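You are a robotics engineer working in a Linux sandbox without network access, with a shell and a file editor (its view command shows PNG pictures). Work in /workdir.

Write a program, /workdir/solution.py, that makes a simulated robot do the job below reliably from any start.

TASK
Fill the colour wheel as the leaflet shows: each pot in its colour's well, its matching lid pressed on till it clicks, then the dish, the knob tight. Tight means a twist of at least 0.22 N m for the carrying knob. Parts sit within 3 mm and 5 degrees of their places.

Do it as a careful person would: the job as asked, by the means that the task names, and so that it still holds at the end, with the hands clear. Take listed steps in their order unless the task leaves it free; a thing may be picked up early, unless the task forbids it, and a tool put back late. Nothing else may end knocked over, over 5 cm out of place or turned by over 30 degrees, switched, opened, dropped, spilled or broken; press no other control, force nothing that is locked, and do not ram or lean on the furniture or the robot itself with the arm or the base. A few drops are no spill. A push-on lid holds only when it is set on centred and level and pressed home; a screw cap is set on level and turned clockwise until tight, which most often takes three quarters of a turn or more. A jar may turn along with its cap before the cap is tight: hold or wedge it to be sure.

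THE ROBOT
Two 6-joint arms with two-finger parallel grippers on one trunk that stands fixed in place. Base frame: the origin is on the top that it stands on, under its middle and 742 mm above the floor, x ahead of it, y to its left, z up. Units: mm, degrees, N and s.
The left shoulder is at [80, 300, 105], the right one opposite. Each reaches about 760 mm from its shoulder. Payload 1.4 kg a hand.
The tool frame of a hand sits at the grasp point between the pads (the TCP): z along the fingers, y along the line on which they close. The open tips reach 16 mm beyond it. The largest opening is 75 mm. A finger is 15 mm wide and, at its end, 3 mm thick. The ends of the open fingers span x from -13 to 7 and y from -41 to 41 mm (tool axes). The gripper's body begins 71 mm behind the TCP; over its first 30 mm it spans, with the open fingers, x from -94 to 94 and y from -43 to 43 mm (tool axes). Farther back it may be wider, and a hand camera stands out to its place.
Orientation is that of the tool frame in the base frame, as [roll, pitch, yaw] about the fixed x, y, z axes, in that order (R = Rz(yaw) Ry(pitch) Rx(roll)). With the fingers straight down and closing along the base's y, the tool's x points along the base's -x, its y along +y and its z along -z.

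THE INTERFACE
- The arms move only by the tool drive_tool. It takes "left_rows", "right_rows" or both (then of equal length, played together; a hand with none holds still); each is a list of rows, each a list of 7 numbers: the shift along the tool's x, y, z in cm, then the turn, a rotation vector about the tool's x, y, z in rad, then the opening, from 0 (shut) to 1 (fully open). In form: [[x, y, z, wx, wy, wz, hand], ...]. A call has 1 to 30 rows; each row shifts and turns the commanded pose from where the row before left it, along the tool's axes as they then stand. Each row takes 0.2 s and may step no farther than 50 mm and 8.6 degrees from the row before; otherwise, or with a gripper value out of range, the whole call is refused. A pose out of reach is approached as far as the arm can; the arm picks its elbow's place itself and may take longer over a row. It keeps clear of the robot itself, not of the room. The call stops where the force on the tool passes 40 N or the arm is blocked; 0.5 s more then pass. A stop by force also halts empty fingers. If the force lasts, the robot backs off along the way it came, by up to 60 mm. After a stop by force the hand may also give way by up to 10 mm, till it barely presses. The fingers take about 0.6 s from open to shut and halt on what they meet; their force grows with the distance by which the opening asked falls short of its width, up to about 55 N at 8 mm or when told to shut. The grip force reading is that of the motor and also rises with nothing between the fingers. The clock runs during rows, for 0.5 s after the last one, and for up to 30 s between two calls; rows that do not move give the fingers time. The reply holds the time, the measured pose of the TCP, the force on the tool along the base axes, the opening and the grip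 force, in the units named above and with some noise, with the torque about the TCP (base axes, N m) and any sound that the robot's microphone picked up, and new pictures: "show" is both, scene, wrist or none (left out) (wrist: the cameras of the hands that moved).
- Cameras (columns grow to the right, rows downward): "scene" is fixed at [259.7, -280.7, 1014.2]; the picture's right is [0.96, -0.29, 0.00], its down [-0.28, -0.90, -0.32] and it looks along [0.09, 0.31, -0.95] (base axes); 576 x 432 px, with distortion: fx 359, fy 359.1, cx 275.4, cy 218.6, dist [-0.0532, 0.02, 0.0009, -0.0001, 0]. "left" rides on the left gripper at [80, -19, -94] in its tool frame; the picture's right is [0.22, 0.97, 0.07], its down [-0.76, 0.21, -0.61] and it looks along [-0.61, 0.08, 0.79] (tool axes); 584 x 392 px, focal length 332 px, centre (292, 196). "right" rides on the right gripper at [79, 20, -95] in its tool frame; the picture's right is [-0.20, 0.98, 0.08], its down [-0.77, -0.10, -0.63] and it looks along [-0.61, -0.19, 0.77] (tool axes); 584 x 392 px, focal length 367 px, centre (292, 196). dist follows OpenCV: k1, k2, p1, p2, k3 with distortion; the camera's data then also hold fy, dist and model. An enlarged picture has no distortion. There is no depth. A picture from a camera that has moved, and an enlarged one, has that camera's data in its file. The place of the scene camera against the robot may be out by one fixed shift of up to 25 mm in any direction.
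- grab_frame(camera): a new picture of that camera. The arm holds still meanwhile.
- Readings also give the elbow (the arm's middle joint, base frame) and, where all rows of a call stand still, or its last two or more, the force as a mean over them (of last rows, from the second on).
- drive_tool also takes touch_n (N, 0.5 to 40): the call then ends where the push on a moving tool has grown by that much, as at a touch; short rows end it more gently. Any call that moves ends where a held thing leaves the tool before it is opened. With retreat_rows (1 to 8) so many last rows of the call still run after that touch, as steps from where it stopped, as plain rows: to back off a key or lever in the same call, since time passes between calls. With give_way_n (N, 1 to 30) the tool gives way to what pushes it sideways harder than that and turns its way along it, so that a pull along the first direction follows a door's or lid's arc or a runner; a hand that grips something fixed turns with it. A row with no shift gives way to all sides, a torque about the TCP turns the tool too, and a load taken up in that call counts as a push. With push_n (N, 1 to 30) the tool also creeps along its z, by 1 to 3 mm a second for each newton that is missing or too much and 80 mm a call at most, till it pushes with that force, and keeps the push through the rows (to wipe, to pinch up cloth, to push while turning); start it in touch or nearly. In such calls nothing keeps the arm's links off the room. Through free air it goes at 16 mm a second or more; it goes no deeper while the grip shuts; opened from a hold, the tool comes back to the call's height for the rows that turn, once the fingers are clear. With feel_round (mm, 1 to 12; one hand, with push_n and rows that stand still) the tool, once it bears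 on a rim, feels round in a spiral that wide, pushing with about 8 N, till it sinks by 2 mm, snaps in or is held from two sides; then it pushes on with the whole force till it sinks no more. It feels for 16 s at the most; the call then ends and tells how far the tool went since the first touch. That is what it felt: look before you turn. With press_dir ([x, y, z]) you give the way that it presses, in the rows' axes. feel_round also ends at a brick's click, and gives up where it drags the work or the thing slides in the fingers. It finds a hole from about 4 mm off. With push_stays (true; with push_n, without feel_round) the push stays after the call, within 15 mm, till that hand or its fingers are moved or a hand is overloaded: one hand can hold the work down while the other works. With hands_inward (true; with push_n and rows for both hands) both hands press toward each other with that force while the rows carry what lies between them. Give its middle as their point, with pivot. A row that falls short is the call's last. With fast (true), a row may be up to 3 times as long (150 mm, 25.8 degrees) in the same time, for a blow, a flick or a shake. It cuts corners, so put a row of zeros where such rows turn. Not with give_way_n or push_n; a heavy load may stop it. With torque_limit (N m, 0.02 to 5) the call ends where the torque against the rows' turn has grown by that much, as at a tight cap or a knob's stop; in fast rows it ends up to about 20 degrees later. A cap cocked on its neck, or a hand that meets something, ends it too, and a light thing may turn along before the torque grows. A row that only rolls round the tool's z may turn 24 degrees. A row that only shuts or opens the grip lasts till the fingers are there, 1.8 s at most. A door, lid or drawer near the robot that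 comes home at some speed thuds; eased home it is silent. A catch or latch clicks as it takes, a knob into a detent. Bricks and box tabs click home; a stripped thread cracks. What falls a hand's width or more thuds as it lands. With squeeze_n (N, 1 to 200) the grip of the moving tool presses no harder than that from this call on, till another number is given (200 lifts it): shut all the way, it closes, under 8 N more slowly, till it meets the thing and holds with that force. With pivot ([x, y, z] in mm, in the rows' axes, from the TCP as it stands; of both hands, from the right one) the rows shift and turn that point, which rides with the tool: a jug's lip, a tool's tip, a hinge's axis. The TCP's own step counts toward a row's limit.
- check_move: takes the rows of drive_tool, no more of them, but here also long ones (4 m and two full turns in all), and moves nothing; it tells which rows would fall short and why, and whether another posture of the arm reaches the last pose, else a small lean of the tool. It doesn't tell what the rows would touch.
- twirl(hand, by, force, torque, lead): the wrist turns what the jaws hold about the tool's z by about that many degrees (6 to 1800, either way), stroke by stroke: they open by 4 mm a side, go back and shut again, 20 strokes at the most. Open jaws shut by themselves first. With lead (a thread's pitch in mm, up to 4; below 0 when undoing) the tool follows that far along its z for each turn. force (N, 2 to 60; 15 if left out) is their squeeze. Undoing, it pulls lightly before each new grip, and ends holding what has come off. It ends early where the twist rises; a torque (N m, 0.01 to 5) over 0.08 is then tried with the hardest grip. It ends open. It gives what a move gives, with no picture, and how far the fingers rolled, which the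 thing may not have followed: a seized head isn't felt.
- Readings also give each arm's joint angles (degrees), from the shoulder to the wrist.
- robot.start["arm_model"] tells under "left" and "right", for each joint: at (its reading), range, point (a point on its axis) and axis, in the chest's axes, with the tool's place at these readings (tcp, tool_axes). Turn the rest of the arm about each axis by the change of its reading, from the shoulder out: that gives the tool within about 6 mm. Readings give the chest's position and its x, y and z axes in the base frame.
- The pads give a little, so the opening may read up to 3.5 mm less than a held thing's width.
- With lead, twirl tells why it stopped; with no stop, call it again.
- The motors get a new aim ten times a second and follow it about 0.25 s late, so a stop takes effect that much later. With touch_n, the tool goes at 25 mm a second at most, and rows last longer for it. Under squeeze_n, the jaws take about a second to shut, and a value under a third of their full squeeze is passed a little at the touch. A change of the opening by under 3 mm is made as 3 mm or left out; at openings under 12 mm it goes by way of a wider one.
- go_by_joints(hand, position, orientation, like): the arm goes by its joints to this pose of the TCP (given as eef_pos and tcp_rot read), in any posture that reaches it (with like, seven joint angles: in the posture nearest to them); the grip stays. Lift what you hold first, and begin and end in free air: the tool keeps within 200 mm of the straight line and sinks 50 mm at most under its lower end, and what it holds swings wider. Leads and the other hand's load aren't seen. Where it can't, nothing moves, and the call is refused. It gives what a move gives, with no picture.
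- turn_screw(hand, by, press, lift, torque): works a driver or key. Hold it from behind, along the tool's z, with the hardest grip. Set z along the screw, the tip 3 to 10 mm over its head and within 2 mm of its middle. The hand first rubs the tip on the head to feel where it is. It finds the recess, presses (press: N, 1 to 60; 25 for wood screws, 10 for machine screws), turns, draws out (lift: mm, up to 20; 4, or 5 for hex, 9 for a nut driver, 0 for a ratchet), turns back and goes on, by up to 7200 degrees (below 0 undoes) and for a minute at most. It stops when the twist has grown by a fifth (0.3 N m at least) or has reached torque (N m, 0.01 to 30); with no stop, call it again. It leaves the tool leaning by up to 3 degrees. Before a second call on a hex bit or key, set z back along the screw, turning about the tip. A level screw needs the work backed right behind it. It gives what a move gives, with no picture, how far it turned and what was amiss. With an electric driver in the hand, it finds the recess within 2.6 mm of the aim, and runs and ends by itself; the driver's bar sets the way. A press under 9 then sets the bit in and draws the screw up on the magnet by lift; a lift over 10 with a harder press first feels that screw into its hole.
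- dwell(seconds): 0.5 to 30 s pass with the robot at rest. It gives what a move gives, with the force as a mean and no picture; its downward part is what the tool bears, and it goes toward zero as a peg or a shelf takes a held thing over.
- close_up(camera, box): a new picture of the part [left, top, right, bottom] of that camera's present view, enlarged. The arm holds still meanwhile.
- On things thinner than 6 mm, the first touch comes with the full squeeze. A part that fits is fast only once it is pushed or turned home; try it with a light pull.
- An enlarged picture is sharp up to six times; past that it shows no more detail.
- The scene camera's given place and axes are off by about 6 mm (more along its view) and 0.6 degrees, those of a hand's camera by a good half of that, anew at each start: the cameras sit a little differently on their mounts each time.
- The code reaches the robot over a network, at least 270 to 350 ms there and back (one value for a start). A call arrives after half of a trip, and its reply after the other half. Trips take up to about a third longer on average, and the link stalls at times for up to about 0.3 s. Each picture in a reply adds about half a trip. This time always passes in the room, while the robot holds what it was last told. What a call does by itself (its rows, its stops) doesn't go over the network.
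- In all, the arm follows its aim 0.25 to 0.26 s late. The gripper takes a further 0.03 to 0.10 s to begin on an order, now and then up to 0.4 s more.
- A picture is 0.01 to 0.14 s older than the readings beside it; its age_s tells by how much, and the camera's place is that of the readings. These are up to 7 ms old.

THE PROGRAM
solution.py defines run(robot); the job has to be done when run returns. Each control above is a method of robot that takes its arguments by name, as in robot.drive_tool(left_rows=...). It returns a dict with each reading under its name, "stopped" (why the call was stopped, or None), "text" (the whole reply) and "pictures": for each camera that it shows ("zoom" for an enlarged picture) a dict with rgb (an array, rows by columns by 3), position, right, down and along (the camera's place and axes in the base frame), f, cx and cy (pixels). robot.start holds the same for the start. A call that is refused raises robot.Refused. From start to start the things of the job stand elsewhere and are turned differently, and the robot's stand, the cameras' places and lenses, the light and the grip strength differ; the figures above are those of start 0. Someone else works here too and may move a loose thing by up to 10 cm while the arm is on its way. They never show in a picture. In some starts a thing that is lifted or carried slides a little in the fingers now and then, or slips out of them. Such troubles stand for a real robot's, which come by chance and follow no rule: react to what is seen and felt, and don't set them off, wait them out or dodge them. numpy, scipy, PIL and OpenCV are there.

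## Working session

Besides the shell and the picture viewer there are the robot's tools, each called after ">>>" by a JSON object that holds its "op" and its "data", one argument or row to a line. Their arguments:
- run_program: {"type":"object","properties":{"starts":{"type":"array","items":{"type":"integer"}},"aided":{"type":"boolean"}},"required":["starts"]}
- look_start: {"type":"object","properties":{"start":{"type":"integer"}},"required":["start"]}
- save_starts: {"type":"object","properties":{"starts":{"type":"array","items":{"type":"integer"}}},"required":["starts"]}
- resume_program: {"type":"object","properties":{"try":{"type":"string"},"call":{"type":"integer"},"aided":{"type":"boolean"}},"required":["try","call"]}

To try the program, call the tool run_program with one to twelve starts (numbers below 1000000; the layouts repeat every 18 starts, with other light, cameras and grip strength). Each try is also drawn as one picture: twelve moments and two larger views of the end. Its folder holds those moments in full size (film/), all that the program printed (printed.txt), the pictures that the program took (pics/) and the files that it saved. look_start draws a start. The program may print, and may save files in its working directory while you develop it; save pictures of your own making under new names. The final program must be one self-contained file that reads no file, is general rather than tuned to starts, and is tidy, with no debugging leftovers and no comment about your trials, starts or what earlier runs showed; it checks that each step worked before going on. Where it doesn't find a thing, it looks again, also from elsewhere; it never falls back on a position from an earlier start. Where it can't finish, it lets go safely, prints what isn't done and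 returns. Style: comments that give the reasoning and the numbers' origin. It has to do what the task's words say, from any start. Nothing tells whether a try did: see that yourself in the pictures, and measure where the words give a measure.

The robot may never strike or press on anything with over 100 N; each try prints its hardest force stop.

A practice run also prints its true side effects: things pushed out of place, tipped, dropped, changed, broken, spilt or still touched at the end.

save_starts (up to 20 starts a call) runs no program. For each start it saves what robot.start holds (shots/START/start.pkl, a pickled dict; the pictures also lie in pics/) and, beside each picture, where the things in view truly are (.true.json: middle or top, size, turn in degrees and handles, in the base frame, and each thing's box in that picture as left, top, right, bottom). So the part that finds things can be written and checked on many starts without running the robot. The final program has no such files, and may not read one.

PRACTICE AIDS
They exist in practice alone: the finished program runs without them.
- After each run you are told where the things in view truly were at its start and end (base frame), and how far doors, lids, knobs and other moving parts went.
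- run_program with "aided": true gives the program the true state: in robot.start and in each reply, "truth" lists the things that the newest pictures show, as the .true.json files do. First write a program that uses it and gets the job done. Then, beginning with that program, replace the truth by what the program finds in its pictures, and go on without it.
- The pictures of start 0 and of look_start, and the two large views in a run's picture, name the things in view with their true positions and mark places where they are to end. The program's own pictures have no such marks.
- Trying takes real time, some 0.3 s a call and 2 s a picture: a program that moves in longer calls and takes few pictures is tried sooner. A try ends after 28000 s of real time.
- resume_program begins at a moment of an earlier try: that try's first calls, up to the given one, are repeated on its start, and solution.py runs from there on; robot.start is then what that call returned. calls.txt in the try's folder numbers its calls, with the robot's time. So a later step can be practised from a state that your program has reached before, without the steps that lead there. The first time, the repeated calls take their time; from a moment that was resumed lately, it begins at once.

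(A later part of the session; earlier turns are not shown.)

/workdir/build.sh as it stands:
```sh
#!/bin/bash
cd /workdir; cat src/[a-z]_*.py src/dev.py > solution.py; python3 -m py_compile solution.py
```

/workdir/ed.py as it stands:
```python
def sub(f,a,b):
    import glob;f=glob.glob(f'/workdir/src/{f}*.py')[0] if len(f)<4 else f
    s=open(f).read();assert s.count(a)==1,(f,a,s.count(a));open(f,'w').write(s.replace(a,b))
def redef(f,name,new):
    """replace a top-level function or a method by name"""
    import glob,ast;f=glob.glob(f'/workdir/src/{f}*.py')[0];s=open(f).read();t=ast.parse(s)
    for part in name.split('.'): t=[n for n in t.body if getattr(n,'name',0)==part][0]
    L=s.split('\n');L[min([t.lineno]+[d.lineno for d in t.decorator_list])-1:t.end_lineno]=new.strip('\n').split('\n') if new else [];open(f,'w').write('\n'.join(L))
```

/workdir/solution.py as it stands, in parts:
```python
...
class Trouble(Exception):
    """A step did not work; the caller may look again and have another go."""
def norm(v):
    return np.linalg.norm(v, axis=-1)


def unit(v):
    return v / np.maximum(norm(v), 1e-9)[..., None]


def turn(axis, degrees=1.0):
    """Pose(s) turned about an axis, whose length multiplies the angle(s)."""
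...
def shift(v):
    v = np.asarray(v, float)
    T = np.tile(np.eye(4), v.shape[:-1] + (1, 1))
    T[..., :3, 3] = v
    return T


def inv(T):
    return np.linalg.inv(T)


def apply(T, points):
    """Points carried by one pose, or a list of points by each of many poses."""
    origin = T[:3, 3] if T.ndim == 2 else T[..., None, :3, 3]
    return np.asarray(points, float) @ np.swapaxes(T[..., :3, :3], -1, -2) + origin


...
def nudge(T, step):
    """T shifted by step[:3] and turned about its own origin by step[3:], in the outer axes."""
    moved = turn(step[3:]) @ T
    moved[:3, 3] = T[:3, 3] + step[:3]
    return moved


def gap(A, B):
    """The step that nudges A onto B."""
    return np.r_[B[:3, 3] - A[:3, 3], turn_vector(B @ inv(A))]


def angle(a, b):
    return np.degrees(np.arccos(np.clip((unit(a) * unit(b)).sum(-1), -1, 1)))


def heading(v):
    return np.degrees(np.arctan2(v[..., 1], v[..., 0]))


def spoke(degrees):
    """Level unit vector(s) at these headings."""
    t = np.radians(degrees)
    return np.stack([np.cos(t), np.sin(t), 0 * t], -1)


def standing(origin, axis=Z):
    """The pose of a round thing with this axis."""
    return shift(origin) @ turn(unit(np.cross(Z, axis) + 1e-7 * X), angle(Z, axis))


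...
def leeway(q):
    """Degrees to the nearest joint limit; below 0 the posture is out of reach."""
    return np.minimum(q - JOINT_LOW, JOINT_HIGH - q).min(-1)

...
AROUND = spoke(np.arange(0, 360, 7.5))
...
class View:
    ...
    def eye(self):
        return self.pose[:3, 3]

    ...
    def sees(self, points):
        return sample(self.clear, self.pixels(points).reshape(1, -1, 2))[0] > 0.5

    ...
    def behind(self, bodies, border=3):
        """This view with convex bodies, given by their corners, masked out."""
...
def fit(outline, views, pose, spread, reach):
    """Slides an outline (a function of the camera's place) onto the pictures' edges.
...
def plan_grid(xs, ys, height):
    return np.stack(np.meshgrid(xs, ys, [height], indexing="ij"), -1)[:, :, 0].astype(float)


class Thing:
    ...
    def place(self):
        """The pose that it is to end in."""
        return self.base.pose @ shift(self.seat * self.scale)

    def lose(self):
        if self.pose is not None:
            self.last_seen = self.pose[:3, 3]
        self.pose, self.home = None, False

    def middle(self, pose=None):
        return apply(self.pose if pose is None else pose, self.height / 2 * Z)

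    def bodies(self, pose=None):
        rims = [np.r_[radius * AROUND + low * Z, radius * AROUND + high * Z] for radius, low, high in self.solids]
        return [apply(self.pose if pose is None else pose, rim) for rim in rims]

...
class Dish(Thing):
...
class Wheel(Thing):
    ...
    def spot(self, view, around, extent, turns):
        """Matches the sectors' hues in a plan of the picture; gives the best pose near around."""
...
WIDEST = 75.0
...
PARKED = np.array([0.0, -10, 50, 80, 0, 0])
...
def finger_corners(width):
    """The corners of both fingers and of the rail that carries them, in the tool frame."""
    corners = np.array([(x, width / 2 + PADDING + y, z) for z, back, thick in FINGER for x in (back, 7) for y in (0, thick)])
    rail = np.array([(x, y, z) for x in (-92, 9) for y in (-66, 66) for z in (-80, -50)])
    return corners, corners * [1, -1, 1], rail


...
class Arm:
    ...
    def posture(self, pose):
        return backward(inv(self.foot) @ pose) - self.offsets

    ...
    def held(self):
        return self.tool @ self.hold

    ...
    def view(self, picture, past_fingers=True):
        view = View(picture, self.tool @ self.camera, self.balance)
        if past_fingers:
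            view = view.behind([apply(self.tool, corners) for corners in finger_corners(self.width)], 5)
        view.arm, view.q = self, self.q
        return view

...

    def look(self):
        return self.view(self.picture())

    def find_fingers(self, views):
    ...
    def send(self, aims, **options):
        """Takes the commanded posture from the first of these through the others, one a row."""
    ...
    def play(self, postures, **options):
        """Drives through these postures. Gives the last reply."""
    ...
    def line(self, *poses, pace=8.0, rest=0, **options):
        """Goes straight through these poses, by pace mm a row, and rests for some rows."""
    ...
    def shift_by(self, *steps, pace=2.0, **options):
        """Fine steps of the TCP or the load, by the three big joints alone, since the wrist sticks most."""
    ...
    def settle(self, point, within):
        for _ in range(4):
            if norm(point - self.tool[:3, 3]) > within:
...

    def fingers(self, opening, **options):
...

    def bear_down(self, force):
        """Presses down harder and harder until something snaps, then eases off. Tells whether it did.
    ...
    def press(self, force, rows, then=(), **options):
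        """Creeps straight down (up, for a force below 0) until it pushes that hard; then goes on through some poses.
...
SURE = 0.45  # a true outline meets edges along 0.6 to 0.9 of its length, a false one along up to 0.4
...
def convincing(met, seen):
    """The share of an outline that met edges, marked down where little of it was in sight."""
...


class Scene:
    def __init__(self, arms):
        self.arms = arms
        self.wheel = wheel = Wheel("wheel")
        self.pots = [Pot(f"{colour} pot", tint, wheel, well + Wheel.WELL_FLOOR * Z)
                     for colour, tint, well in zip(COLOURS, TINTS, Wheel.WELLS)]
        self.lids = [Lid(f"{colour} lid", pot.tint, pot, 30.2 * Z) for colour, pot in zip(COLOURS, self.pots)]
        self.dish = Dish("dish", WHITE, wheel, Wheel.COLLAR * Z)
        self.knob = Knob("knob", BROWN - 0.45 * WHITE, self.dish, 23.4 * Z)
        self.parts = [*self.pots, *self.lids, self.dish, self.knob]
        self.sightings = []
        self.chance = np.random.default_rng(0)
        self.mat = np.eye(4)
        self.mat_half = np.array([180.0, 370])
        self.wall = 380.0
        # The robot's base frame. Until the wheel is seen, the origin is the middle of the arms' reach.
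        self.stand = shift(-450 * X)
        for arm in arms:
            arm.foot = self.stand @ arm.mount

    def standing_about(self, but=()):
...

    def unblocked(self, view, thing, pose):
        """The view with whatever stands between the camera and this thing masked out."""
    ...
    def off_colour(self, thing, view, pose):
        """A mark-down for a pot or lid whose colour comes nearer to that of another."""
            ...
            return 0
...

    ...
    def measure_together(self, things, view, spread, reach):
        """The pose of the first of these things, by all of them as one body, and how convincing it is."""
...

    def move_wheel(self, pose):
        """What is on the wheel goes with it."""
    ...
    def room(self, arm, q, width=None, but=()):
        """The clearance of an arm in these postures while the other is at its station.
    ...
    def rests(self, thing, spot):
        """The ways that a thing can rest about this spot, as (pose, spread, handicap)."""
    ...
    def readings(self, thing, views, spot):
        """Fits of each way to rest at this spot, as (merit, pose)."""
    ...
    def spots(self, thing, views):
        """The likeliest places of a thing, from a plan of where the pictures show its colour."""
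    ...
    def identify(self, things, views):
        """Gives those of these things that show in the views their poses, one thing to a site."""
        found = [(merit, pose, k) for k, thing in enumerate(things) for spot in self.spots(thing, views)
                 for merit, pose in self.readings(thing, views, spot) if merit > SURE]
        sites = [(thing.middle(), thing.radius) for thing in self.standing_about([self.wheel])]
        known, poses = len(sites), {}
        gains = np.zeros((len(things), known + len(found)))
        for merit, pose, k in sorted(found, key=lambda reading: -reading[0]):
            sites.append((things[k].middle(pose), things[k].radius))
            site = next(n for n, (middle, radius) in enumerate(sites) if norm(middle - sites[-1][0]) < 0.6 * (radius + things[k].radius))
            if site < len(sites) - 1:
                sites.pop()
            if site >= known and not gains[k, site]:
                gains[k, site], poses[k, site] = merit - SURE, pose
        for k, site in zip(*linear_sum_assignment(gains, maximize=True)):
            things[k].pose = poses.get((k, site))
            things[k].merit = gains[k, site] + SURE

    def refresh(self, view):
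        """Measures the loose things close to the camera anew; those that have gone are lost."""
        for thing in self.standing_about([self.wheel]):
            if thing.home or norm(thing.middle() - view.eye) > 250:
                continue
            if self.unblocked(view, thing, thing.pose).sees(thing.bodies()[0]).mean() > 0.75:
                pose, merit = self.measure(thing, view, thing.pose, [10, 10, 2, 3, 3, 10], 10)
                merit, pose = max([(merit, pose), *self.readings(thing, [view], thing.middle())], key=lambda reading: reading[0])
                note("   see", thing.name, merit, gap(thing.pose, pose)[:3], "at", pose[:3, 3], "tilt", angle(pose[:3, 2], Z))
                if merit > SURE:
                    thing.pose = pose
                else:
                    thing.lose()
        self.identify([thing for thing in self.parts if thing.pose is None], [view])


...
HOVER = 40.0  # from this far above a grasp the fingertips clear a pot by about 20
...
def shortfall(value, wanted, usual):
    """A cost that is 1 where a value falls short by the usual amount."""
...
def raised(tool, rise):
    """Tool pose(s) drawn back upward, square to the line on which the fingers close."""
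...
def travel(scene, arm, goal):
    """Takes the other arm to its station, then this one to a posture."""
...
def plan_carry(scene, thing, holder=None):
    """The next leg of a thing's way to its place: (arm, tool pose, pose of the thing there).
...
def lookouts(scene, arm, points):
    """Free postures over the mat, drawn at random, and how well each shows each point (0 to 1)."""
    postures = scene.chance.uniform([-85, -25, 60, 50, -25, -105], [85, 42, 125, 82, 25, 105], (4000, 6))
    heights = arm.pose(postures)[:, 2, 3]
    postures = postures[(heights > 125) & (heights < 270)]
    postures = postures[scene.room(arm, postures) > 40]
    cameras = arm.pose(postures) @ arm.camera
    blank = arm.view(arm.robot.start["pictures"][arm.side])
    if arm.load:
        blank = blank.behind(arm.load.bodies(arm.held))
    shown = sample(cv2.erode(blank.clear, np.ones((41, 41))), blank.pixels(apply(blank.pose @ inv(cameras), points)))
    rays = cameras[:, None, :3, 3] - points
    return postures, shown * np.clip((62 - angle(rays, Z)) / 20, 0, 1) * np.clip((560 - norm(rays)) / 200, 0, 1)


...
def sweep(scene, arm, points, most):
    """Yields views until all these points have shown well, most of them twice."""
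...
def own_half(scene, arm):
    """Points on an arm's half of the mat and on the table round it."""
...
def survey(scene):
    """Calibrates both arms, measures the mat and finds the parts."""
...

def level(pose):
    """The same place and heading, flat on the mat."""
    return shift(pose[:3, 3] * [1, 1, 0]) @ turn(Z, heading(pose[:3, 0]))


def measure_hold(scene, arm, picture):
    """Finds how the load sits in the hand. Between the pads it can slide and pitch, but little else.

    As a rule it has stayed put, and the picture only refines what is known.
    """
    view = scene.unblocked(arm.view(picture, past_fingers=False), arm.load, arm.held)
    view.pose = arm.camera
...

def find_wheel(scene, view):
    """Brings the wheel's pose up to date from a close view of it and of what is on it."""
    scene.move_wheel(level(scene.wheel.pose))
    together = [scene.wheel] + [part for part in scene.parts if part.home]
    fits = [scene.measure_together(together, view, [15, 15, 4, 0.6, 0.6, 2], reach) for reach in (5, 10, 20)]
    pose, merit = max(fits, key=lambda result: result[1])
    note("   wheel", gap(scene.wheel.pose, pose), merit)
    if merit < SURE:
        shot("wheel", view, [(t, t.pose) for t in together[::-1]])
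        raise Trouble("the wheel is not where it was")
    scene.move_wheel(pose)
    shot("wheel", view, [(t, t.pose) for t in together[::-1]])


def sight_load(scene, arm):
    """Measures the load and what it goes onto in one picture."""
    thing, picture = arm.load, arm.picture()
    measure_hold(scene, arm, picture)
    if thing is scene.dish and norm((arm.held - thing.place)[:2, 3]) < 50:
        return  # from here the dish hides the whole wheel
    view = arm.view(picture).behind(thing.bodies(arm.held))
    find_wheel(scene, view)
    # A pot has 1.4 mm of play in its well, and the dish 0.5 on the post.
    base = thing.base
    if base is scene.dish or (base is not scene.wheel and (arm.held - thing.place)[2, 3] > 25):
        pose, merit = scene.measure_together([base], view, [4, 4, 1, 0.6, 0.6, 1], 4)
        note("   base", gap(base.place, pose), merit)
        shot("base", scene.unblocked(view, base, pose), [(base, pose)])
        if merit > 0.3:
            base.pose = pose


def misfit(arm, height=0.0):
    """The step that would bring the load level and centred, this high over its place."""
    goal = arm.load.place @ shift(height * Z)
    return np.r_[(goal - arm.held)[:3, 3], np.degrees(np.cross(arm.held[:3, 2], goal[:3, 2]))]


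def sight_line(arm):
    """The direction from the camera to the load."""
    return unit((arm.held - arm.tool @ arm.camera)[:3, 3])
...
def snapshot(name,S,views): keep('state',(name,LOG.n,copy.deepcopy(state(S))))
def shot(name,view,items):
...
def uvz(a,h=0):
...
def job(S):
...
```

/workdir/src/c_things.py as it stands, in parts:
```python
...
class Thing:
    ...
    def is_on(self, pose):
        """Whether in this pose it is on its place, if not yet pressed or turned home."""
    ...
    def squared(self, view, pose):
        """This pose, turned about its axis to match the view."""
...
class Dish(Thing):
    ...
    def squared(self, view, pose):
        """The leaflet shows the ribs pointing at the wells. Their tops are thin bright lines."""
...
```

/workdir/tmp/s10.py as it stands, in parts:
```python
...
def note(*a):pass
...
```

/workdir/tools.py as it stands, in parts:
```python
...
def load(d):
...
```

```bash
cd /workdir && cat > tmp/e2.py <<'E'
from ed import *
redef('e_','Scene.readings','''
    def reading(self, thing, views, spot):
        """The merit and pose of the way to rest at this spot that the nearest views agree on best."""
        about = shift(spot * [1, 1, 0])
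        views = [self.unblocked(view, thing, about) for view in views if view.sees(spot + thing.radius * AROUND).mean() > 0.5]
        views = sorted(views, key=lambda view: norm(view.eye - spot) / (0.01 + view.sees(spot + thing.radius * AROUND).mean()))[:4]
        fits = [(0, 0, about)]
        for view in views[:2]:
            for pose, spread, handicap in self.rests(thing, spot):
                pose, met, seen = fit(thing.outline, [view], pose, spread, 12)
                merit = convincing(met, seen) - handicap - self.off_colour(thing, view, pose)
                if merit > SURE - 0.15:
                    others = [fit(thing.outline, [other], pose, [4, 4, 1.5, 1, 1, 2], 6)[1:] for other in views if other is not view]
                    fits.append((merit + sum(convincing(*counts) - handicap for counts in others), merit, pose))
        return max(merit for _, merit, _ in fits), max(fits, key=lambda result: result[0])[2]
''')
sub('e_','''        found = [(merit, pose, k) for k, thing in enumerate(things) for spot in self.spots(thing, views)
                 for merit, pose in self.readings(thing, views, spot) if merit > SURE]
''','''        found = [(*self.reading(thing, views, spot), k) for k, thing in enumerate(things) for spot in self.spots(thing, views)]
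        found = [reading for reading in found if reading[0] > SURE]
''')
sub('e_','''max([(merit, pose), *self.readings(thing, [view], thing.middle())], key=lambda reading: reading[0])''','''max((merit + 0.05, pose), self.reading(thing, [view], thing.middle()), key=lambda result: result[0])''')

redef('g_','search','''
def find_wheel(scene, view):
    """Brings the wheel's pose up to date from a view of it and of what is on it. Gives how far it had moved."""
    before = level(scene.wheel.pose)
    together = [scene.wheel] + [part for part in scene.parts if part.home]
    for extent in (0, 140):
        scene.move_wheel(scene.wheel.spot(view, before, extent, range(-30, 31, 5)) if extent else before)
        fits = [scene.measure_together(together, view, [15, 15, 4, 0.6, 0.6, 2], reach) for reach in (5, 10, 20)]
        pose, merit = max(fits, key=lambda result: result[1])
        note("   wheel", gap(before, pose), merit)
        scene.move_wheel(pose if merit > SURE else before)
        shot("wheel", view, [(t, t.pose) for t in together[::-1]])
        if merit > SURE:
            return norm((pose - before)[:2, 3])
    raise Trouble("the wheel is not where it was")


def sits(scene, thing, view):
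    """Whether this view shows a thing in its place. It tells little along the line of sight."""
    known, thing.pose = thing.pose, thing.place
    pose, merit = scene.measure_together([thing], view, [2, 2, 2, 3, 3, 1], 5)
    thing.pose = known
    merit -= scene.off_colour(thing, scene.unblocked(view, thing, pose), pose)
    step = gap(thing.place, pose)
    across = norm(np.cross(step[:3], unit(pose[:3, 3] - view.eye)))
    note("  check", thing.name, step, merit, across)
    shot("check", scene.unblocked(view, thing, pose), [(thing, pose)])
    return merit > 0.35 and across < 3 and norm(step[3:5]) < 5


def inspect(scene, things):
    """Looks at the wheel from several sides. Gives those of these things that never show in their places."""
    for arm in sorted(scene.arms, key=lambda arm: -norm(arm.q - PARKED)):
        for view in sweep(scene, arm, apply(scene.wheel.pose, Wheel.WELLS + 50 * Z), 3):
            try:
                find_wheel(scene, view)
            except Trouble:
                continue
            things = [thing for thing in things if not sits(scene, thing, view)]
            if not things:
                return things
    return things


def search(scene, thing):
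    """Looks for a lost thing: first about where it was last seen, then everywhere."""
    if norm((thing.last_seen - thing.place[:3, 3])[:2]) < 50 and not inspect(scene, [thing]):
        thing.pose = thing.place
        return
    around = plan_grid(np.arange(-100, 101, 25), np.arange(-100, 101, 25), 15).reshape(-1, 3) + thing.last_seen * [1, 1, 0]
    arms = sorted(scene.arms, key=lambda arm: abs(norm(arm.foot[:3, 3] - thing.last_seen) - 330))
    views = []
    for arm, points, most in [(arms[0], around, 3)] + [(arm, own_half(scene, arm), 7) for arm in arms]:
        views += sweep(scene, arm, points, most)
        scene.identify([part for part in scene.parts if part.pose is None], views)
        snapshot("search", scene, views)
        note(" search", thing.name, len(views), None if thing.pose is None else (thing.merit, thing.pose[:3, 3], angle(thing.pose[:3, 2], Z)))
        if thing.pose is not None:
            return
    # It may have been taken for another thing, so all are told apart anew.
    loose = [part for part in scene.parts if not part.home]
    for part in loose:
        part.lose()
    scene.identify(loose, views)
    if thing.pose is None:
        raise Trouble(f"the {thing.name} was not found")
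''')
sub('d_','''    def look(self):
        return self.view(self.picture())
''','''    def look(self):
        return self.view(self.picture())
''')
sub('d_','''            view = view.behind([apply(self.tool, corners) for corners in finger_corners(self.width)], 5)
''','''            view = view.behind([apply(self.tool, corners) for corners in finger_corners(self.width)], 5)
            view = view.behind(self.load.bodies(self.held) if self.load else [])
''')
sub('f_','''    if arm.load:
        blank = blank.behind(arm.load.bodies(arm.held))
''','')
sub('a_','''def standing(''','''def level(pose):
    """The same place and heading, flat at height 0."""
    return shift(pose[:3, 3] * [1, 1, 0]) @ turn(Z, heading(pose[:3, 0]))


def swung(pose, centre, degrees):
    """Pose(s) turned about an upright axis."""
    return shift(centre) @ turn(Z, degrees) @ shift(-centre) @ pose


def standing(''')
E
./py tmp/e2.py
cat > src/h_skills.py <<'E'

# ---------------------------------------------------------------------------
# Taking and putting. Each approach is corrected from a close look, so that only the
# last centimetres rest on the arm's readings.
# ---------------------------------------------------------------------------

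ATTEMPTS = 14


def measure_hold(scene, arm, picture):
    """Finds how the load sits in the hand. Between the pads it can slide and pitch, but little else.

    As a rule it has stayed put, and the picture only refines what is known.
    """
    view = scene.unblocked(arm.view(picture, past_fingers=False), arm.load, arm.held)
    view.pose = arm.camera
    guess = shift(-arm.hold[1, 3] * Y) @ arm.hold
    fits = [fit(arm.load.outline, [view], guess, [0.7, 0.3, 0.7, 0.3, 0.4, 0.3], 3)]
    fits += [fit(arm.load.outline, [view], nudge(guess, np.r_[0, 0, 0, pitch * Y]), [4, 0.7, 4, 2, 8, 2], reach)
             for pitch, reach in ((0, 3), (0, 10), (-12, 8), (12, 8))]
    merits = [convincing(met, seen) - 0.1 * (k > 0) for k, (_, met, seen) in enumerate(fits)]
    hold = fits[np.argmax(merits)][0]
    note("   hold", gap(arm.hold, hold), np.argmax(merits), np.round(merits, 2).tolist())
    if max(merits) > 0.35 and view.sees(arm.load.bodies(hold)[0]).mean() > 0.6:
        arm.hold = arm.load.squared(view.behind(finger_corners(arm.width), 5), hold)
    shot("hold", view, [(arm.load, hold)])


def take(scene, thing):
    """Shuts a hand on a thing, and gives its arm."""
    poised = None
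    for _ in range(5):
        arm, tool, _ = plan_carry(scene, thing)
        away = gap(arm.tool, raised(tool, HOVER))
        if arm is poised and norm(away[:3]) < 20 and norm(away[3:]) < 12:
            break
        travel(scene, arm, arm.posture(raised(tool, HOVER)))
        view = arm.look()
        scene.refresh(view)
        shot("hover", view, [(t, t.pose) for t in scene.standing_about()])
        if thing.pose is None:
            raise Trouble(f"the {thing.name} is not where it was")
        poised = arm
    else:
        raise Trouble(f"the {thing.name} could not be made out")
    note(" take", thing.name, arm.side, arm.posture(tool).round(), "pitch", angle(tool[:3, 0], Z) - 90, "lean", angle(tool[:3, 1], thing.pose[:3, 2]) - 90, "tilt", angle(thing.pose[:3, 2], Z))
    arm.opening = thing.width + 16 + abs(angle(tool[:3, 1], thing.pose[:3, 2]) - 90) / 4
    arm.line(raised(tool, 28), rest=1)
    # 8 N is the least push that stands out from the joints' friction.
    if arm.line(raised(tool, 24), raised(tool, 1), pace=5, touch_n=8)["stopped"] and arm.tool[2, 3] > tool[2, 3] + 4:
        raise Trouble(f"the fingers met something on the way down to the {thing.name}")
    note("   down", gap(tool, arm.tool))
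    arm.settle(tool[:3, 3], 1.2)
    shut_on(arm, thing)
    return arm


def shut_on(arm, thing):
    arm.fingers(0)
    note("   shut", arm.width, thing.width)
    if not -5 < arm.width - thing.width < 4:
        raise Trouble(f"the fingers missed the {thing.name}")
    arm.load, arm.hold, arm.clicks = thing, inv(arm.tool) @ thing.pose, 0
    thing.lose()


def let_go(arm, pose):
    """Opens the fingers a little and draws them off the load, which is left in this pose."""
    thing, arm.load = arm.load, None
    thing.pose = pose
    arm.fingers(thing.width + 10)
    top = raised(arm.tool, HOVER)
    arm.line(top)
    if norm(gap(arm.tool, top)[:3]) > 6:
        arm.line(top)
    arm.fingers(WIDEST)


def sight_load(scene, arm):
    """Measures the load and what it goes onto in one picture."""
    thing, picture = arm.load, arm.picture()
    measure_hold(scene, arm, picture)
    if thing is scene.dish and norm((arm.held - thing.place)[:2, 3]) < 50:
        return  # from here the dish hides the whole wheel
    view = arm.view(picture)
    if find_wheel(scene, view) > 25:
        raise Trouble("the wheel has been moved")
    # A pot has 1.4 mm of play in its well, and the dish 0.5 on the post.
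    base = thing.base
    if base is scene.dish or (base is not scene.wheel and (arm.held - thing.place)[2, 3] > 25):
        pose, merit = scene.measure_together([base], view, [4, 4, 1, 0.6, 0.6, 1], 4)
        note("   base", gap(base.place, pose), merit)
        shot("base", scene.unblocked(view, base, pose), [(base, pose)])
        if merit > 0.3:
            base.pose = pose


def sight_past_dish(scene, arm):
    """Over the wheel the dish blinds the camera, so the wheel is sighted from beside it first."""
    view = arm.look()
    steps = np.concatenate([distance * AROUND[::2] for distance in (70, 95, 120)])
    postures = arm.posture(shift(steps) @ arm.tool)
    rim = apply(scene.wheel.pose, 100 * AROUND + 40 * Z)
    shown = np.array([view.sees(rim - step).mean() for step in steps])
    costs = norm(steps) / 100 + shortfall(shown, 0.5, 0.1)
    costs += shortfall(leeway(postures), 5, 1) + shortfall(scene.room(arm, postures), 20, 3)
    note("  aside", steps[costs.argmin()], shown[costs.argmin()], costs.min())
    arm.line(shift(steps[costs.argmin()]) @ arm.tool, rest=1, show="wrist")
    sight_load(scene, arm)
    arm.line(nudge(arm.held, misfit(arm, Dish.ENTRY + 25)) @ inv(arm.hold), rest=1, show="wrist")


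def misfit(arm, height=0.0):
    """The step that would bring the load level and centred, this high over its place."""
    goal, period = arm.load.place @ shift(height * Z), arm.load.PERIOD
    turning = np.degrees(np.cross(arm.held[:3, 2], goal[:3, 2]))
    if period:
        turning[2] = (heading(goal[:3, 0]) - heading(arm.held[:3, 0]) + period / 2) % period - period / 2
    return np.r_[(goal - arm.held)[:3, 3], turning]


def sight_line(arm):
    """The direction from the camera to the load."""
    return unit((arm.held - arm.tool @ arm.camera)[:3, 3])


def poise(scene, arm, attempt):
    """Brings the load level, just over its place.

    With each attempt the aim winds farther out, mostly along the line of sight, in which the camera errs most.
    """
    thing = arm.load
    entry = thing.ENTRY * thing.scale
    sight_load(scene, arm)
    if norm(misfit(arm)[3:]) > 2.2 or norm(misfit(arm, entry)[:3]) > 18:
        arm.line(nudge(arm.held, misfit(arm, entry + 12)) @ inv(arm.hold), pace=5, rest=1, show="wrist")
        sight_load(scene, arm)
        note("  levelled", -misfit(arm, entry + 12))
    ahead = unit(sight_line(arm) * [1, 1, 0])
    along, across, _ = 0.85 * np.sqrt(max(attempt - 1, 0)) * spoke(137.5 * attempt)
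    aim = along * ahead + across * np.cross(Z, ahead) * (1 if thing is scene.dish else 0.3)
    for height in (6, 5, 4):
        arm.shift_by(misfit(arm, entry + height)[:3] + aim, show="wrist")
        sight_load(scene, arm)
        if norm((misfit(arm)[:3] + aim)[:2]) < 1.1:
            break
    note("  poised", attempt, uvz(arm, entry), aim @ ahead)


def insert(scene, arm):
    """Lowers the load lightly, and tells whether it sank into its place. If not, it is lifted again."""
    arm.press(4, 5 + int(-misfit(arm)[2] / 3), show="wrist")
    sight_load(scene, arm)
    offset, ray = -misfit(arm)[:3], sight_line(arm)
    # A picture tells distance along the line of sight only to about 3 mm, so the height
    # is also taken where that line passes the place.
    abreast = offset[2] - ray[2] * (offset[:2] @ ray[:2]) / (ray[:2] @ ray[:2])
    note("  peck", uvz(arm), "seen", abreast, arm.force)
    if arm.clicks or ((offset[2] + abreast) / 2 < 4.3 and norm(offset[:2]) < 6):
        return True
    arm.line(shift(max(misfit(arm, arm.load.ENTRY + 13)[2], 10) * Z) @ arm.tool, pace=4, rest=1, show="wrist")
    return False


def start_thread(scene, arm):
    """The same for the knob. It sinks by a mere 2 mm, so a small turn and a light pull tell whether it is on."""
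    above = arm.tool
    arm.press(3, 8, swung(above, arm.held[:3, 3], -4 * np.arange(1, 8)))
    low = arm.tool[2, 3]
    note("  set on", uvz(arm), arm.force)
    arm.press(-4, 6)
    note("  pulled", arm.tool[2, 3] - low, uvz(arm), arm.force)
    if arm.tool[2, 3] < low + 5:
        arm.press(1, 5)
        return True
    arm.line(shift(6 * Z) @ above, rest=1, show="wrist")
    return False


def carry(scene, arm, anew=False):
    """Sets the load on its place or, if this grasp won't do for that, leaves it on a free spot."""
    thing = arm.load
    _, tool, pose = plan_carry(scene, thing, arm, anew)
    note(" put", thing.name, "final" if thing.is_on(pose) else pose[:3, 3], arm.posture(tool).round())
    if not thing.is_on(pose):
        travel(scene, arm, arm.posture(shift(HOVER * Z) @ tool))
        arm.line(shift(8 * Z) @ tool, rest=1)
        arm.press(4, 10)
        note("  set down", gap(pose, arm.held)[:3], arm.force)
        return let_go(arm, arm.held)
    travel(scene, arm, arm.posture(shift(max(HOVER, thing.ENTRY + 28) * Z) @ tool))
    if thing is scene.dish:
        sight_past_dish(scene, arm)
    for attempt in range(ATTEMPTS):
        poise(scene, arm, attempt)
        if (start_thread if thing is scene.knob else insert)(scene, arm):
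            return
    raise Trouble(f"the {thing.name} did not go in")


def press_home(arm):
    """Such lids take up to 25 N; the robot stops at 40."""
    for force in (30, 35):
        if not arm.clicks:
            arm.bear_down(force)
    if not arm.clicks:
        raise Trouble(f"the {arm.load.name} did not click")


def arc(scene, arm, centre, step, count):
    """Up to count postures round the knob, step degrees apart, as far as the arm can go."""
    postures = arm.posture(swung(arm.tool, centre, step * np.arange(count + 1)))
    spare = np.min([leeway(postures) - 4, postures[:, 2] - 48, scene.room(arm, postures, WIDEST, [scene.knob]) - 3], 0)
    return postures[:np.argmax(np.r_[spare < min(spare[0], 0), True])]


def tighten(scene, arm, idle):
    """Turns on by 2 degrees at a time while the knob resists. Tells whether it got tight.

    idle is the twist that is read while it turns freely. Once seated, it takes 0.024 N m more for
    each degree; 0.30 N m is the 0.22 asked for and as much as the reading wavers.
    """
    postures = arc(scene, arm, arm.held[:3, 3], -2, 25)
    slack = 0
    for before, after in zip(postures, postures[1:]):
        arm.send([before, after, after, after])
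        note("  twist", arm.twist - idle, arm.width)
        slack = slack + 1 if arm.twist < idle + 0.08 else 0
        if arm.twist > idle + 0.30 or slack > 5:
            break
    return arm.twist > idle + 0.30


def screw(scene, arm):
    """Turns the knob down, which takes some six turns, stroke by stroke until it is tight."""
    knob = arm.load
    grasp, height, idle = inv(arm.hold), knob.REST, [0.08]
    for _ in range(50):
        start, centre = arm.tool, arm.held[:3, 3]
        stopped = arm.play(arc(scene, arm, centre, -5, 29), torque_limit=0.2)["stopped"]
        note("  stroke", gap(start, arm.tool)[5], arm.force, arm.twist, arm.width, "wheel", heading(scene.wheel.pose[:3, 0]))
        if stopped or arm.twist > np.median(idle) + 0.12:
            if tighten(scene, arm, np.median(idle)):
                return
        else:
            idle.append(arm.twist)
        height = max(0, height + 1.25 * gap(start, arm.tool)[5] / 360)  # the pitch of an M8 thread
        knob.pose, arm.load = knob.place @ shift(height * Z), None
        arm.fingers(WIDEST)
        back = arc(scene, arm, centre, 7.5, 19)
        arm.play([*back, back[-1]], show="wrist")
        find_wheel(scene, arm.look())
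        knob.pose = knob.place @ shift(height * Z)
        tool = knob.pose @ turn(Z, heading(arm.tool[:3, 1]) - heading((knob.pose @ grasp)[:3, 1])) @ grasp
        arm.line(tool, rest=1)
        arm.settle(tool[:3, 3], 2)
        shut_on(arm, knob)
        arm.hold = inv(grasp)
    raise Trouble("the knob did not get tight")


def leave(scene, arm):
    """Lets go of the load in its place, and looks whether it stays there."""
    thing = arm.load
    thing.home = True
    let_go(arm, thing.place)
    view = arm.look()
    try:
        find_wheel(scene, view)
        if sits(scene, thing, view):
            return
    except Trouble:
        pass  # other views follow
    if inspect(scene, [thing]):
        thing.lose()
        raise Trouble(f"the {thing.name} does not sit in its place")

E
cat > src/i_job.py <<'E'

# ---------------------------------------------------------------------------
# The job.
# ---------------------------------------------------------------------------


def holder(scene):
    return next((arm for arm in scene.arms if arm.load), None)


def back_off(scene):
    """After a trouble: raises a hand that is down among the things, and opens it if it is empty."""
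    for arm in scene.arms:
        # A knob on its thread or a lid that has clicked would lift what it sits on.
        if arm.load and (arm.clicks or (arm.load is scene.knob and scene.knob.is_on(arm.held))):
            continue
        if scene.room(arm, arm.q[None])[0] < 20:
            if not arm.load:
                arm.fingers(max(arm.width + 8, 50))
            arm.shift_by(30 * Z, pace=6)
        if not arm.load and arm.opening < WIDEST:
            arm.fingers(WIDEST)


def advance(scene, thing, anew):
    """Takes a thing on from wherever it is: home, or to a spot from which it can be taken better."""
    arm = holder(scene)
    if not arm:
        if thing.pose is None:
            search(scene, thing)
        if thing.is_on(thing.pose) and not thing.REST:
            thing.home = True
            return
        arm, anew = take(scene, thing), False
        if not thing.is_on(arm.held):
            arm.line(raised(arm.tool, HOVER))
            measure_hold(scene, arm, arm.picture())
    if not (arm.clicks or thing.is_on(arm.held)):
        carry(scene, arm, anew)
    if arm.load in scene.lids:
        press_home(arm)
    if arm.load is scene.knob:
        screw(scene, arm)
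    if arm.load:
        leave(scene, arm)


def bring_home(scene, thing):
    failures = 0  # with the present grasp
    for _ in range(10):
        try:
            advance(scene, thing, anew=failures > 1)
        except Trouble as trouble:
            print(f"Trying again, as {trouble}.")
            note("TROUBLE", trouble)
            back_off(scene)
        failures = failures + 1 if holder(scene) else 0
        if thing.home:
            return
    raise Trouble(f"the {thing.name} could not be put in its place")


def assemble(scene):
    """The leaflet's steps. Each kind of part is looked over once more before the next covers it."""
    for things in (scene.pots, scene.lids, [scene.dish], [scene.knob]):
        for _ in range(3):
            for thing in things:
                bring_home(scene, thing)
            things = inspect(scene, things)
            for thing in things:
                thing.lose()
            if not things:
                break
        else:
            raise Trouble(f"the {things[0].name} does not stay in its place")


def clear_away(scene):
    """Puts down what is still held, and parks the arms."""
    for _ in range(3):
        try:
            arm = holder(scene)
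            if arm and arm.load.is_on(arm.held):
                let_go(arm, arm.held)
            elif arm:
                carry(scene, arm, anew=True)
            return travel(scene, max(scene.arms, key=lambda arm: norm(arm.q - PARKED)), PARKED)
        except Trouble:
            back_off(scene)


def run(robot):
    scene = Scene([Arm(robot, side) for side in ("left", "right")])
    try:
        survey(scene)
        assemble(scene)
        print("The colour wheel is filled and its knob is tight.")
    except (Trouble, robot.Refused) as trouble:
        print(f"Stopped, as {trouble}. Not done: {', '.join(part.name for part in scene.parts if not part.home)}.")
    clear_away(scene)
E
cat > tmp/e3.py <<'E'
from ed import *
sub('e_','''        self.wheel = wheel = Wheel("wheel")
''','''        self.wheel = wheel = Wheel("wheel")
        wheel.pose = np.eye(4)
''')
E
./py tmp/e3.py; ./build.sh; python3 -m pyflakes solution.py 2>&1 | head; ./py tmp/s10.py 0 1 2 3 4 5 6 7 8 9 10 11 12 13 14 15 16 17
```

```text
python3.13: No module named pyflakes
0 20 s ['red pot NONE [-90. 333.  18.]', 'yellow pot [ 3.  8. -1.] tilt 0/0 m0.79', 'blue lid NONE [ 115. -177.    6.]', 'purple lid [ 2. -4.  0.] tilt 0/0 m0.50', 'dish NONE [  58. -340.   11.]']
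1 25 s ['red pot [4. 6. 1.] tilt 0/0 m0.79', 'purple pot [3. 6. 1.] tilt 0/0 m0.49', 'orange lid [-1. -3. -6.] tilt 0/18 m0.73']
2 21 s ['yellow pot NONE [-147.  346.   17.]', 'blue pot [-9. -1. -1.] tilt 0/0 m0.69', 'red lid NONE [ -85. -313.    5.]', 'teal lid NONE [-199. -259.   -0.]', 'blue lid NONE [ -89. -394.    5.]', 'purple lid [-2.  8.  2.] tilt 30/17 m0.55', 'dish NONE [  64. -335.   11.]']
3 21 s ['red pot [-1. 13. -1.] tilt 1/0 m0.80', 'orange pot [-7. 15.  3.] tilt 1/0 m0.78', 'yellow pot [-5.  7. -1.] tilt 0/0 m0.75', 'green pot NONE [-215.  252.   12.]', 'teal pot [9. 9. 2.] tilt 0/0 m0.74', 'blue pot [ 1. 16. -2.] tilt 96/0 m0.52', 'purple pot [-0.  7. -1.] tilt 0/0 m0.50', 'pink pot [ 8. -2. -1.] tilt 0/0 m0.78', 'dish [ 7. -6.  4.] tilt 1/0 m0.86']
4 22 s ['green pot NONE [-200.  215.   12.]', 'purple pot [-4.  7. -0.] tilt 92/90 m0.54', 'purple lid [-1. -1.  0.] tilt 0/0 m0.53', 'dish NONE [ 105. -254.   12.]']
5 20 s ['teal pot [4. 7. 2.] tilt 1/0 m0.77', 'blue pot [10. 13. -1.] tilt 0/0 m0.67', 'blue lid [-1. -0. -1.] tilt 0/0 m0.50']
6 20 s ['orange lid NONE [-164. -386.    3.]', 'yellow lid NONE [ -64. -348.    6.]', 'purple lid NONE [-151. -266.    6.]']
7 23 s ['red pot NONE [-129.  333.   18.]', 'green pot [1. 7. 1.] tilt 0/0 m0.67', 'blue pot [ 6. 13.  2.] tilt 0/0 m0.68']
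8 20 s ['red pot NONE [-111.  326.   18.]', 'teal pot [-47.  14.   2.] tilt 0/0 m0.81', 'purple pot [ 7. -0. -1.] tilt 0/0 m0.66', 'pink pot [ 2.  7. -1.] tilt 0/0 m0.74', 'purple lid [-2. -7. -2.] tilt 0/0 m0.49', 'dish NONE [  25. -325.   11.]']
9 24 s ['purple pot NONE [ -2. 388.  11.]', 'purple lid [ 47. 523.  -3.] tilt 24/0 m0.59', 'dish NONE [  89. -339.   10.]']
10 22 s ['green pot [7. 1. 2.] tilt 1/0 m0.72', 'purple pot [ 3.  4. -8.] tilt 1/0 m0.65', 'red lid [ 7. -5.  1.] tilt 0/0 m0.75', 'green lid [  1.  -4. -10.] tilt 0/24 m0.75', 'dish NONE [  77. -294.   11.]']
11 24 s ['red pot [5. 9. 0.] tilt 0/0 m0.77', 'blue lid [-0. -8. -2.] tilt 0/0 m0.51', 'dish NONE [  95. -329.   12.]']
12 24 s ['blue lid [ 2. -2. -0.] tilt 0/0 m0.49']
13 22 s ['purple pot [12.  8. -2.] tilt 0/0 m0.63', 'yellow lid NONE [-101. -391.    1.]', 'green lid [ 1. -1. -2.] tilt 32/23 m0.79', 'teal lid NONE [-149. -377.    5.]', 'pink lid NONE ']
14 16 s ['red pot NONE [-196.  293.   11.]', 'yellow pot [4. 7. 0.] tilt 0/0 m0.77', 'green pot NONE [  9. 360.  17.]', 'blue pot [ 7.  2. -1.] tilt 0/0 m0.65', 'pink pot NONE [-116.  379.   17.]']
15 20 s ['red pot [6. 4. 1.] tilt 1/0 m0.68']
16 21 s ['green pot NONE [-196.  337.   12.]', 'blue pot [-2.  7.  0.] tilt 1/0 m0.72', 'red lid [ -1. -10.   0.] tilt 0/0 m0.65', 'orange lid [ -2. -11.   1.] tilt 0/0 m0.67', 'teal lid [-2. -8.  0.] tilt 0/0 m0.65', 'blue lid [ 11. -13.   0.] tilt 0/0 m0.54', 'dish NONE [  58. -319.   12.]']
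17 22 s ['purple pot [-6. -3.  6.] tilt 1/0 m0.63', 'red lid [ 0. -8.  0.] tilt 0/0 m0.66', 'green lid [ 0. -8. -1.] tilt 0/0 m0.72', 'dish NONE [ 107. -322.   11.]', 'knob [ 2. -8.  4.] tilt 0/0 m0.69']
```

>>> {"op": "run_program", "data": {
  "starts": [101,113]
}}

```text
start 101: the program ran to its end; ended at 1958 s after 738 calls; force stops 0; side effects: none; picture: runs/036_start101/film.png
truly, at the start (base frame, mm): red paint pot middle [679.0, 169.0, 22.0], turned 169.0 degrees; orange paint pot middle [496.0, 52.0, 22.0], turned -101.0 degrees; yellow paint pot middle [558.0, 149.0, 22.0], turned -159.0 degrees; teal paint pot middle [581.0, 194.0, 22.0], turned 94.0 degrees; blue paint pot middle [403.0, 147.0, 22.0], turned 87.0 degrees; purple paint pot middle [426.0, -275.0, 22.0], turned -130.0 degrees; pink paint pot middle [415.0, 231.0, 22.0], turned -79.0 degrees; mixing dish middle [495.0, -441.0, 16.0], turned -26.0 degrees; red pot lid middle [289.0, -228.0, 11.0], turned 99.0 degrees; orange pot lid middle [213.0, -425.0, 6.0], turned -31.0 degrees; yellow pot lid middle [360.0, -417.0, 11.0], turned 31.0 degrees; green pot lid middle [314.0, -344.0, 11.0], turned -27.0 degrees; teal pot lid middle [233.0, -308.0, 7.0], turned -93.0 degrees; blue pot lid middle [364.0, -223.0, 11.0], turned -157.0 degrees; purple pot lid middle [291.0, -34.0, 6.0], turned -71.0 degrees; pink pot lid middle [257.0, -132.0, -1.0], turned -142.0 degrees
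truly, at the end (base frame, mm): orange paint pot middle [511.0, -164.0, 37.0], turned -137.0 degrees; yellow paint pot middle [452.0, -174.0, 37.0], turned 141.0 degrees; green paint pot middle [403.0, -139.0, 37.0], turned 126.0 degrees; teal paint pot middle [393.0, -81.0, 37.0], turned 55.0 degrees; mixing dish middle [468.0, -98.0, 81.0], turned 32.0 degrees; red pot lid middle [545.0, -115.0, 55.0], turned 108.0 degrees; orange pot lid middle [511.0, -164.0, 55.0], turned 133.0 degrees; yellow pot lid middle [452.0, -174.0, 55.0], turned 73.0 degrees; green pot lid middle [403.0, -139.0, 55.0], turned 13.0 degrees; teal pot lid middle [393.0, -81.0, 55.0], turned 62.0 degrees; blue pot lid middle [428.0, -32.0, 55.0], turned -118.0 degrees; purple pot lid middle [486.0, -22.0, 55.0], turned -169.0 degrees; pink pot lid middle [535.0, -56.0, 55.0], turned -147.0 degrees; carrying knob middle [469.0, -98.0, 106.0], turned 165.0 degrees
Trying again, as the orange pot is not where it was.
Trying again, as a pose is out of reach.
Trying again, as the wheel is not where it was.
Trying again, as the wheel is not where it was.
Trying again, as the wheel is not where it was.
Trying again, as the wheel is not where it was.
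Trying again, as the wheel is not where it was.
Trying again, as the wheel is not where it was.
The colour wheel is filled and its knob is tight.

start 113: the program ran to its end; ended at 359 s after 115 calls; force stops 0; side effects: cw pot orange is still touched; picture: runs/036_start113/film.png
truly, at the start (base frame, mm): red paint pot middle [343.0, 375.0, 29.0], turned 134.0 degrees; orange paint pot middle [230.0, -54.0, 18.0], turned -92.0 degrees; yellow paint pot middle [366.0, 308.0, 29.0], turned -131.0 degrees; green paint pot middle [491.0, 314.0, 29.0], turned 58.0 degrees; teal paint pot middle [493.0, 370.0, 29.0], turned 17.0 degrees; blue paint pot middle [628.0, 262.0, 29.0], turned 101.0 degrees; purple paint pot middle [278.0, 167.0, 29.0], turned 43.0 degrees; pink paint pot middle [401.0, 205.0, 29.0], turned -167.0 degrees; mixing dish middle [465.0, -192.0, 22.0], turned 126.0 degrees; red pot lid middle [356.0, -188.0, 17.0], turned 172.0 degrees; orange pot lid middle [279.0, -375.0, 13.0], turned -169.0 degrees; yellow pot lid middle [286.0, -252.0, 17.0], turned -20.0 degrees; green pot lid middle [344.0, -257.0, 17.0], turned 37.0 degrees; teal pot lid middle [292.0, -112.0, 17.0], turned 130.0 degrees; blue pot lid middle [527.0, -336.0, 17.0], turned -38.0 degrees; purple pot lid middle [445.0, -301.0, 17.0], turned -9.0 degrees
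truly, at the end (base frame, mm): red paint pot middle [529.0, 7.0, 44.0], turned 108.0 degrees; orange paint pot middle [501.0, -48.0, 97.0], turned 135.0 degrees; yellow paint pot middle [366.0, 308.0, 29.0], turned -131.0 degrees; green paint pot middle [491.0, 314.0, 29.0], turned 58.0 degrees; teal paint pot middle [493.0, 370.0, 29.0], turned 17.0 degrees; blue paint pot middle [628.0, 262.0, 29.0], turned 101.0 degrees; purple paint pot middle [278.0, 167.0, 29.0], turned 43.0 degrees; pink paint pot middle [401.0, 205.0, 29.0], turned -167.0 degrees; mixing dish middle [465.0, -192.0, 22.0], turned 126.0 degrees; red pot lid middle [356.0, -188.0, 17.0], turned 172.0 degrees; orange pot lid middle [280.0, -375.0, 13.0], turned -169.0 degrees; yellow pot lid middle [286.0, -252.0, 17.0], turned -20.0 degrees; green pot lid middle [344.0, -257.0, 17.0], turned 37.0 degrees; teal pot lid middle [292.0, -112.0, 17.0], turned 130.0 degrees; blue pot lid middle [527.0, -336.0, 17.0], turned -38.0 degrees; purple pot lid middle [445.0, -301.0, 17.0], turned -9.0 degrees
Trying again, as the wheel is not where it was.
Trying again, as the wheel is not where it was.
Trying again, as the orange pot is out of the hands' reach.
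Trying again, as the orange pot is out of the hands' reach.
Trying again, as the orange pot is out of the hands' reach.
Trying again, as the orange pot is out of the hands' reach.
Trying again, as the orange pot is out of the hands' reach.
Trying again, as the orange pot is out of the hands' reach.
Trying again, as the orange pot is out of the hands' reach.
Trying again, as the orange pot is out of the hands' reach.
Stopped, as the orange pot could not be put in its place. Not done: orange pot, yellow pot, green pot, teal pot, blue pot, purple pot, pink pot, red lid, orange lid, yellow lid, green lid, teal lid, blue lid, purple lid, pink lid, dish, knob.
```

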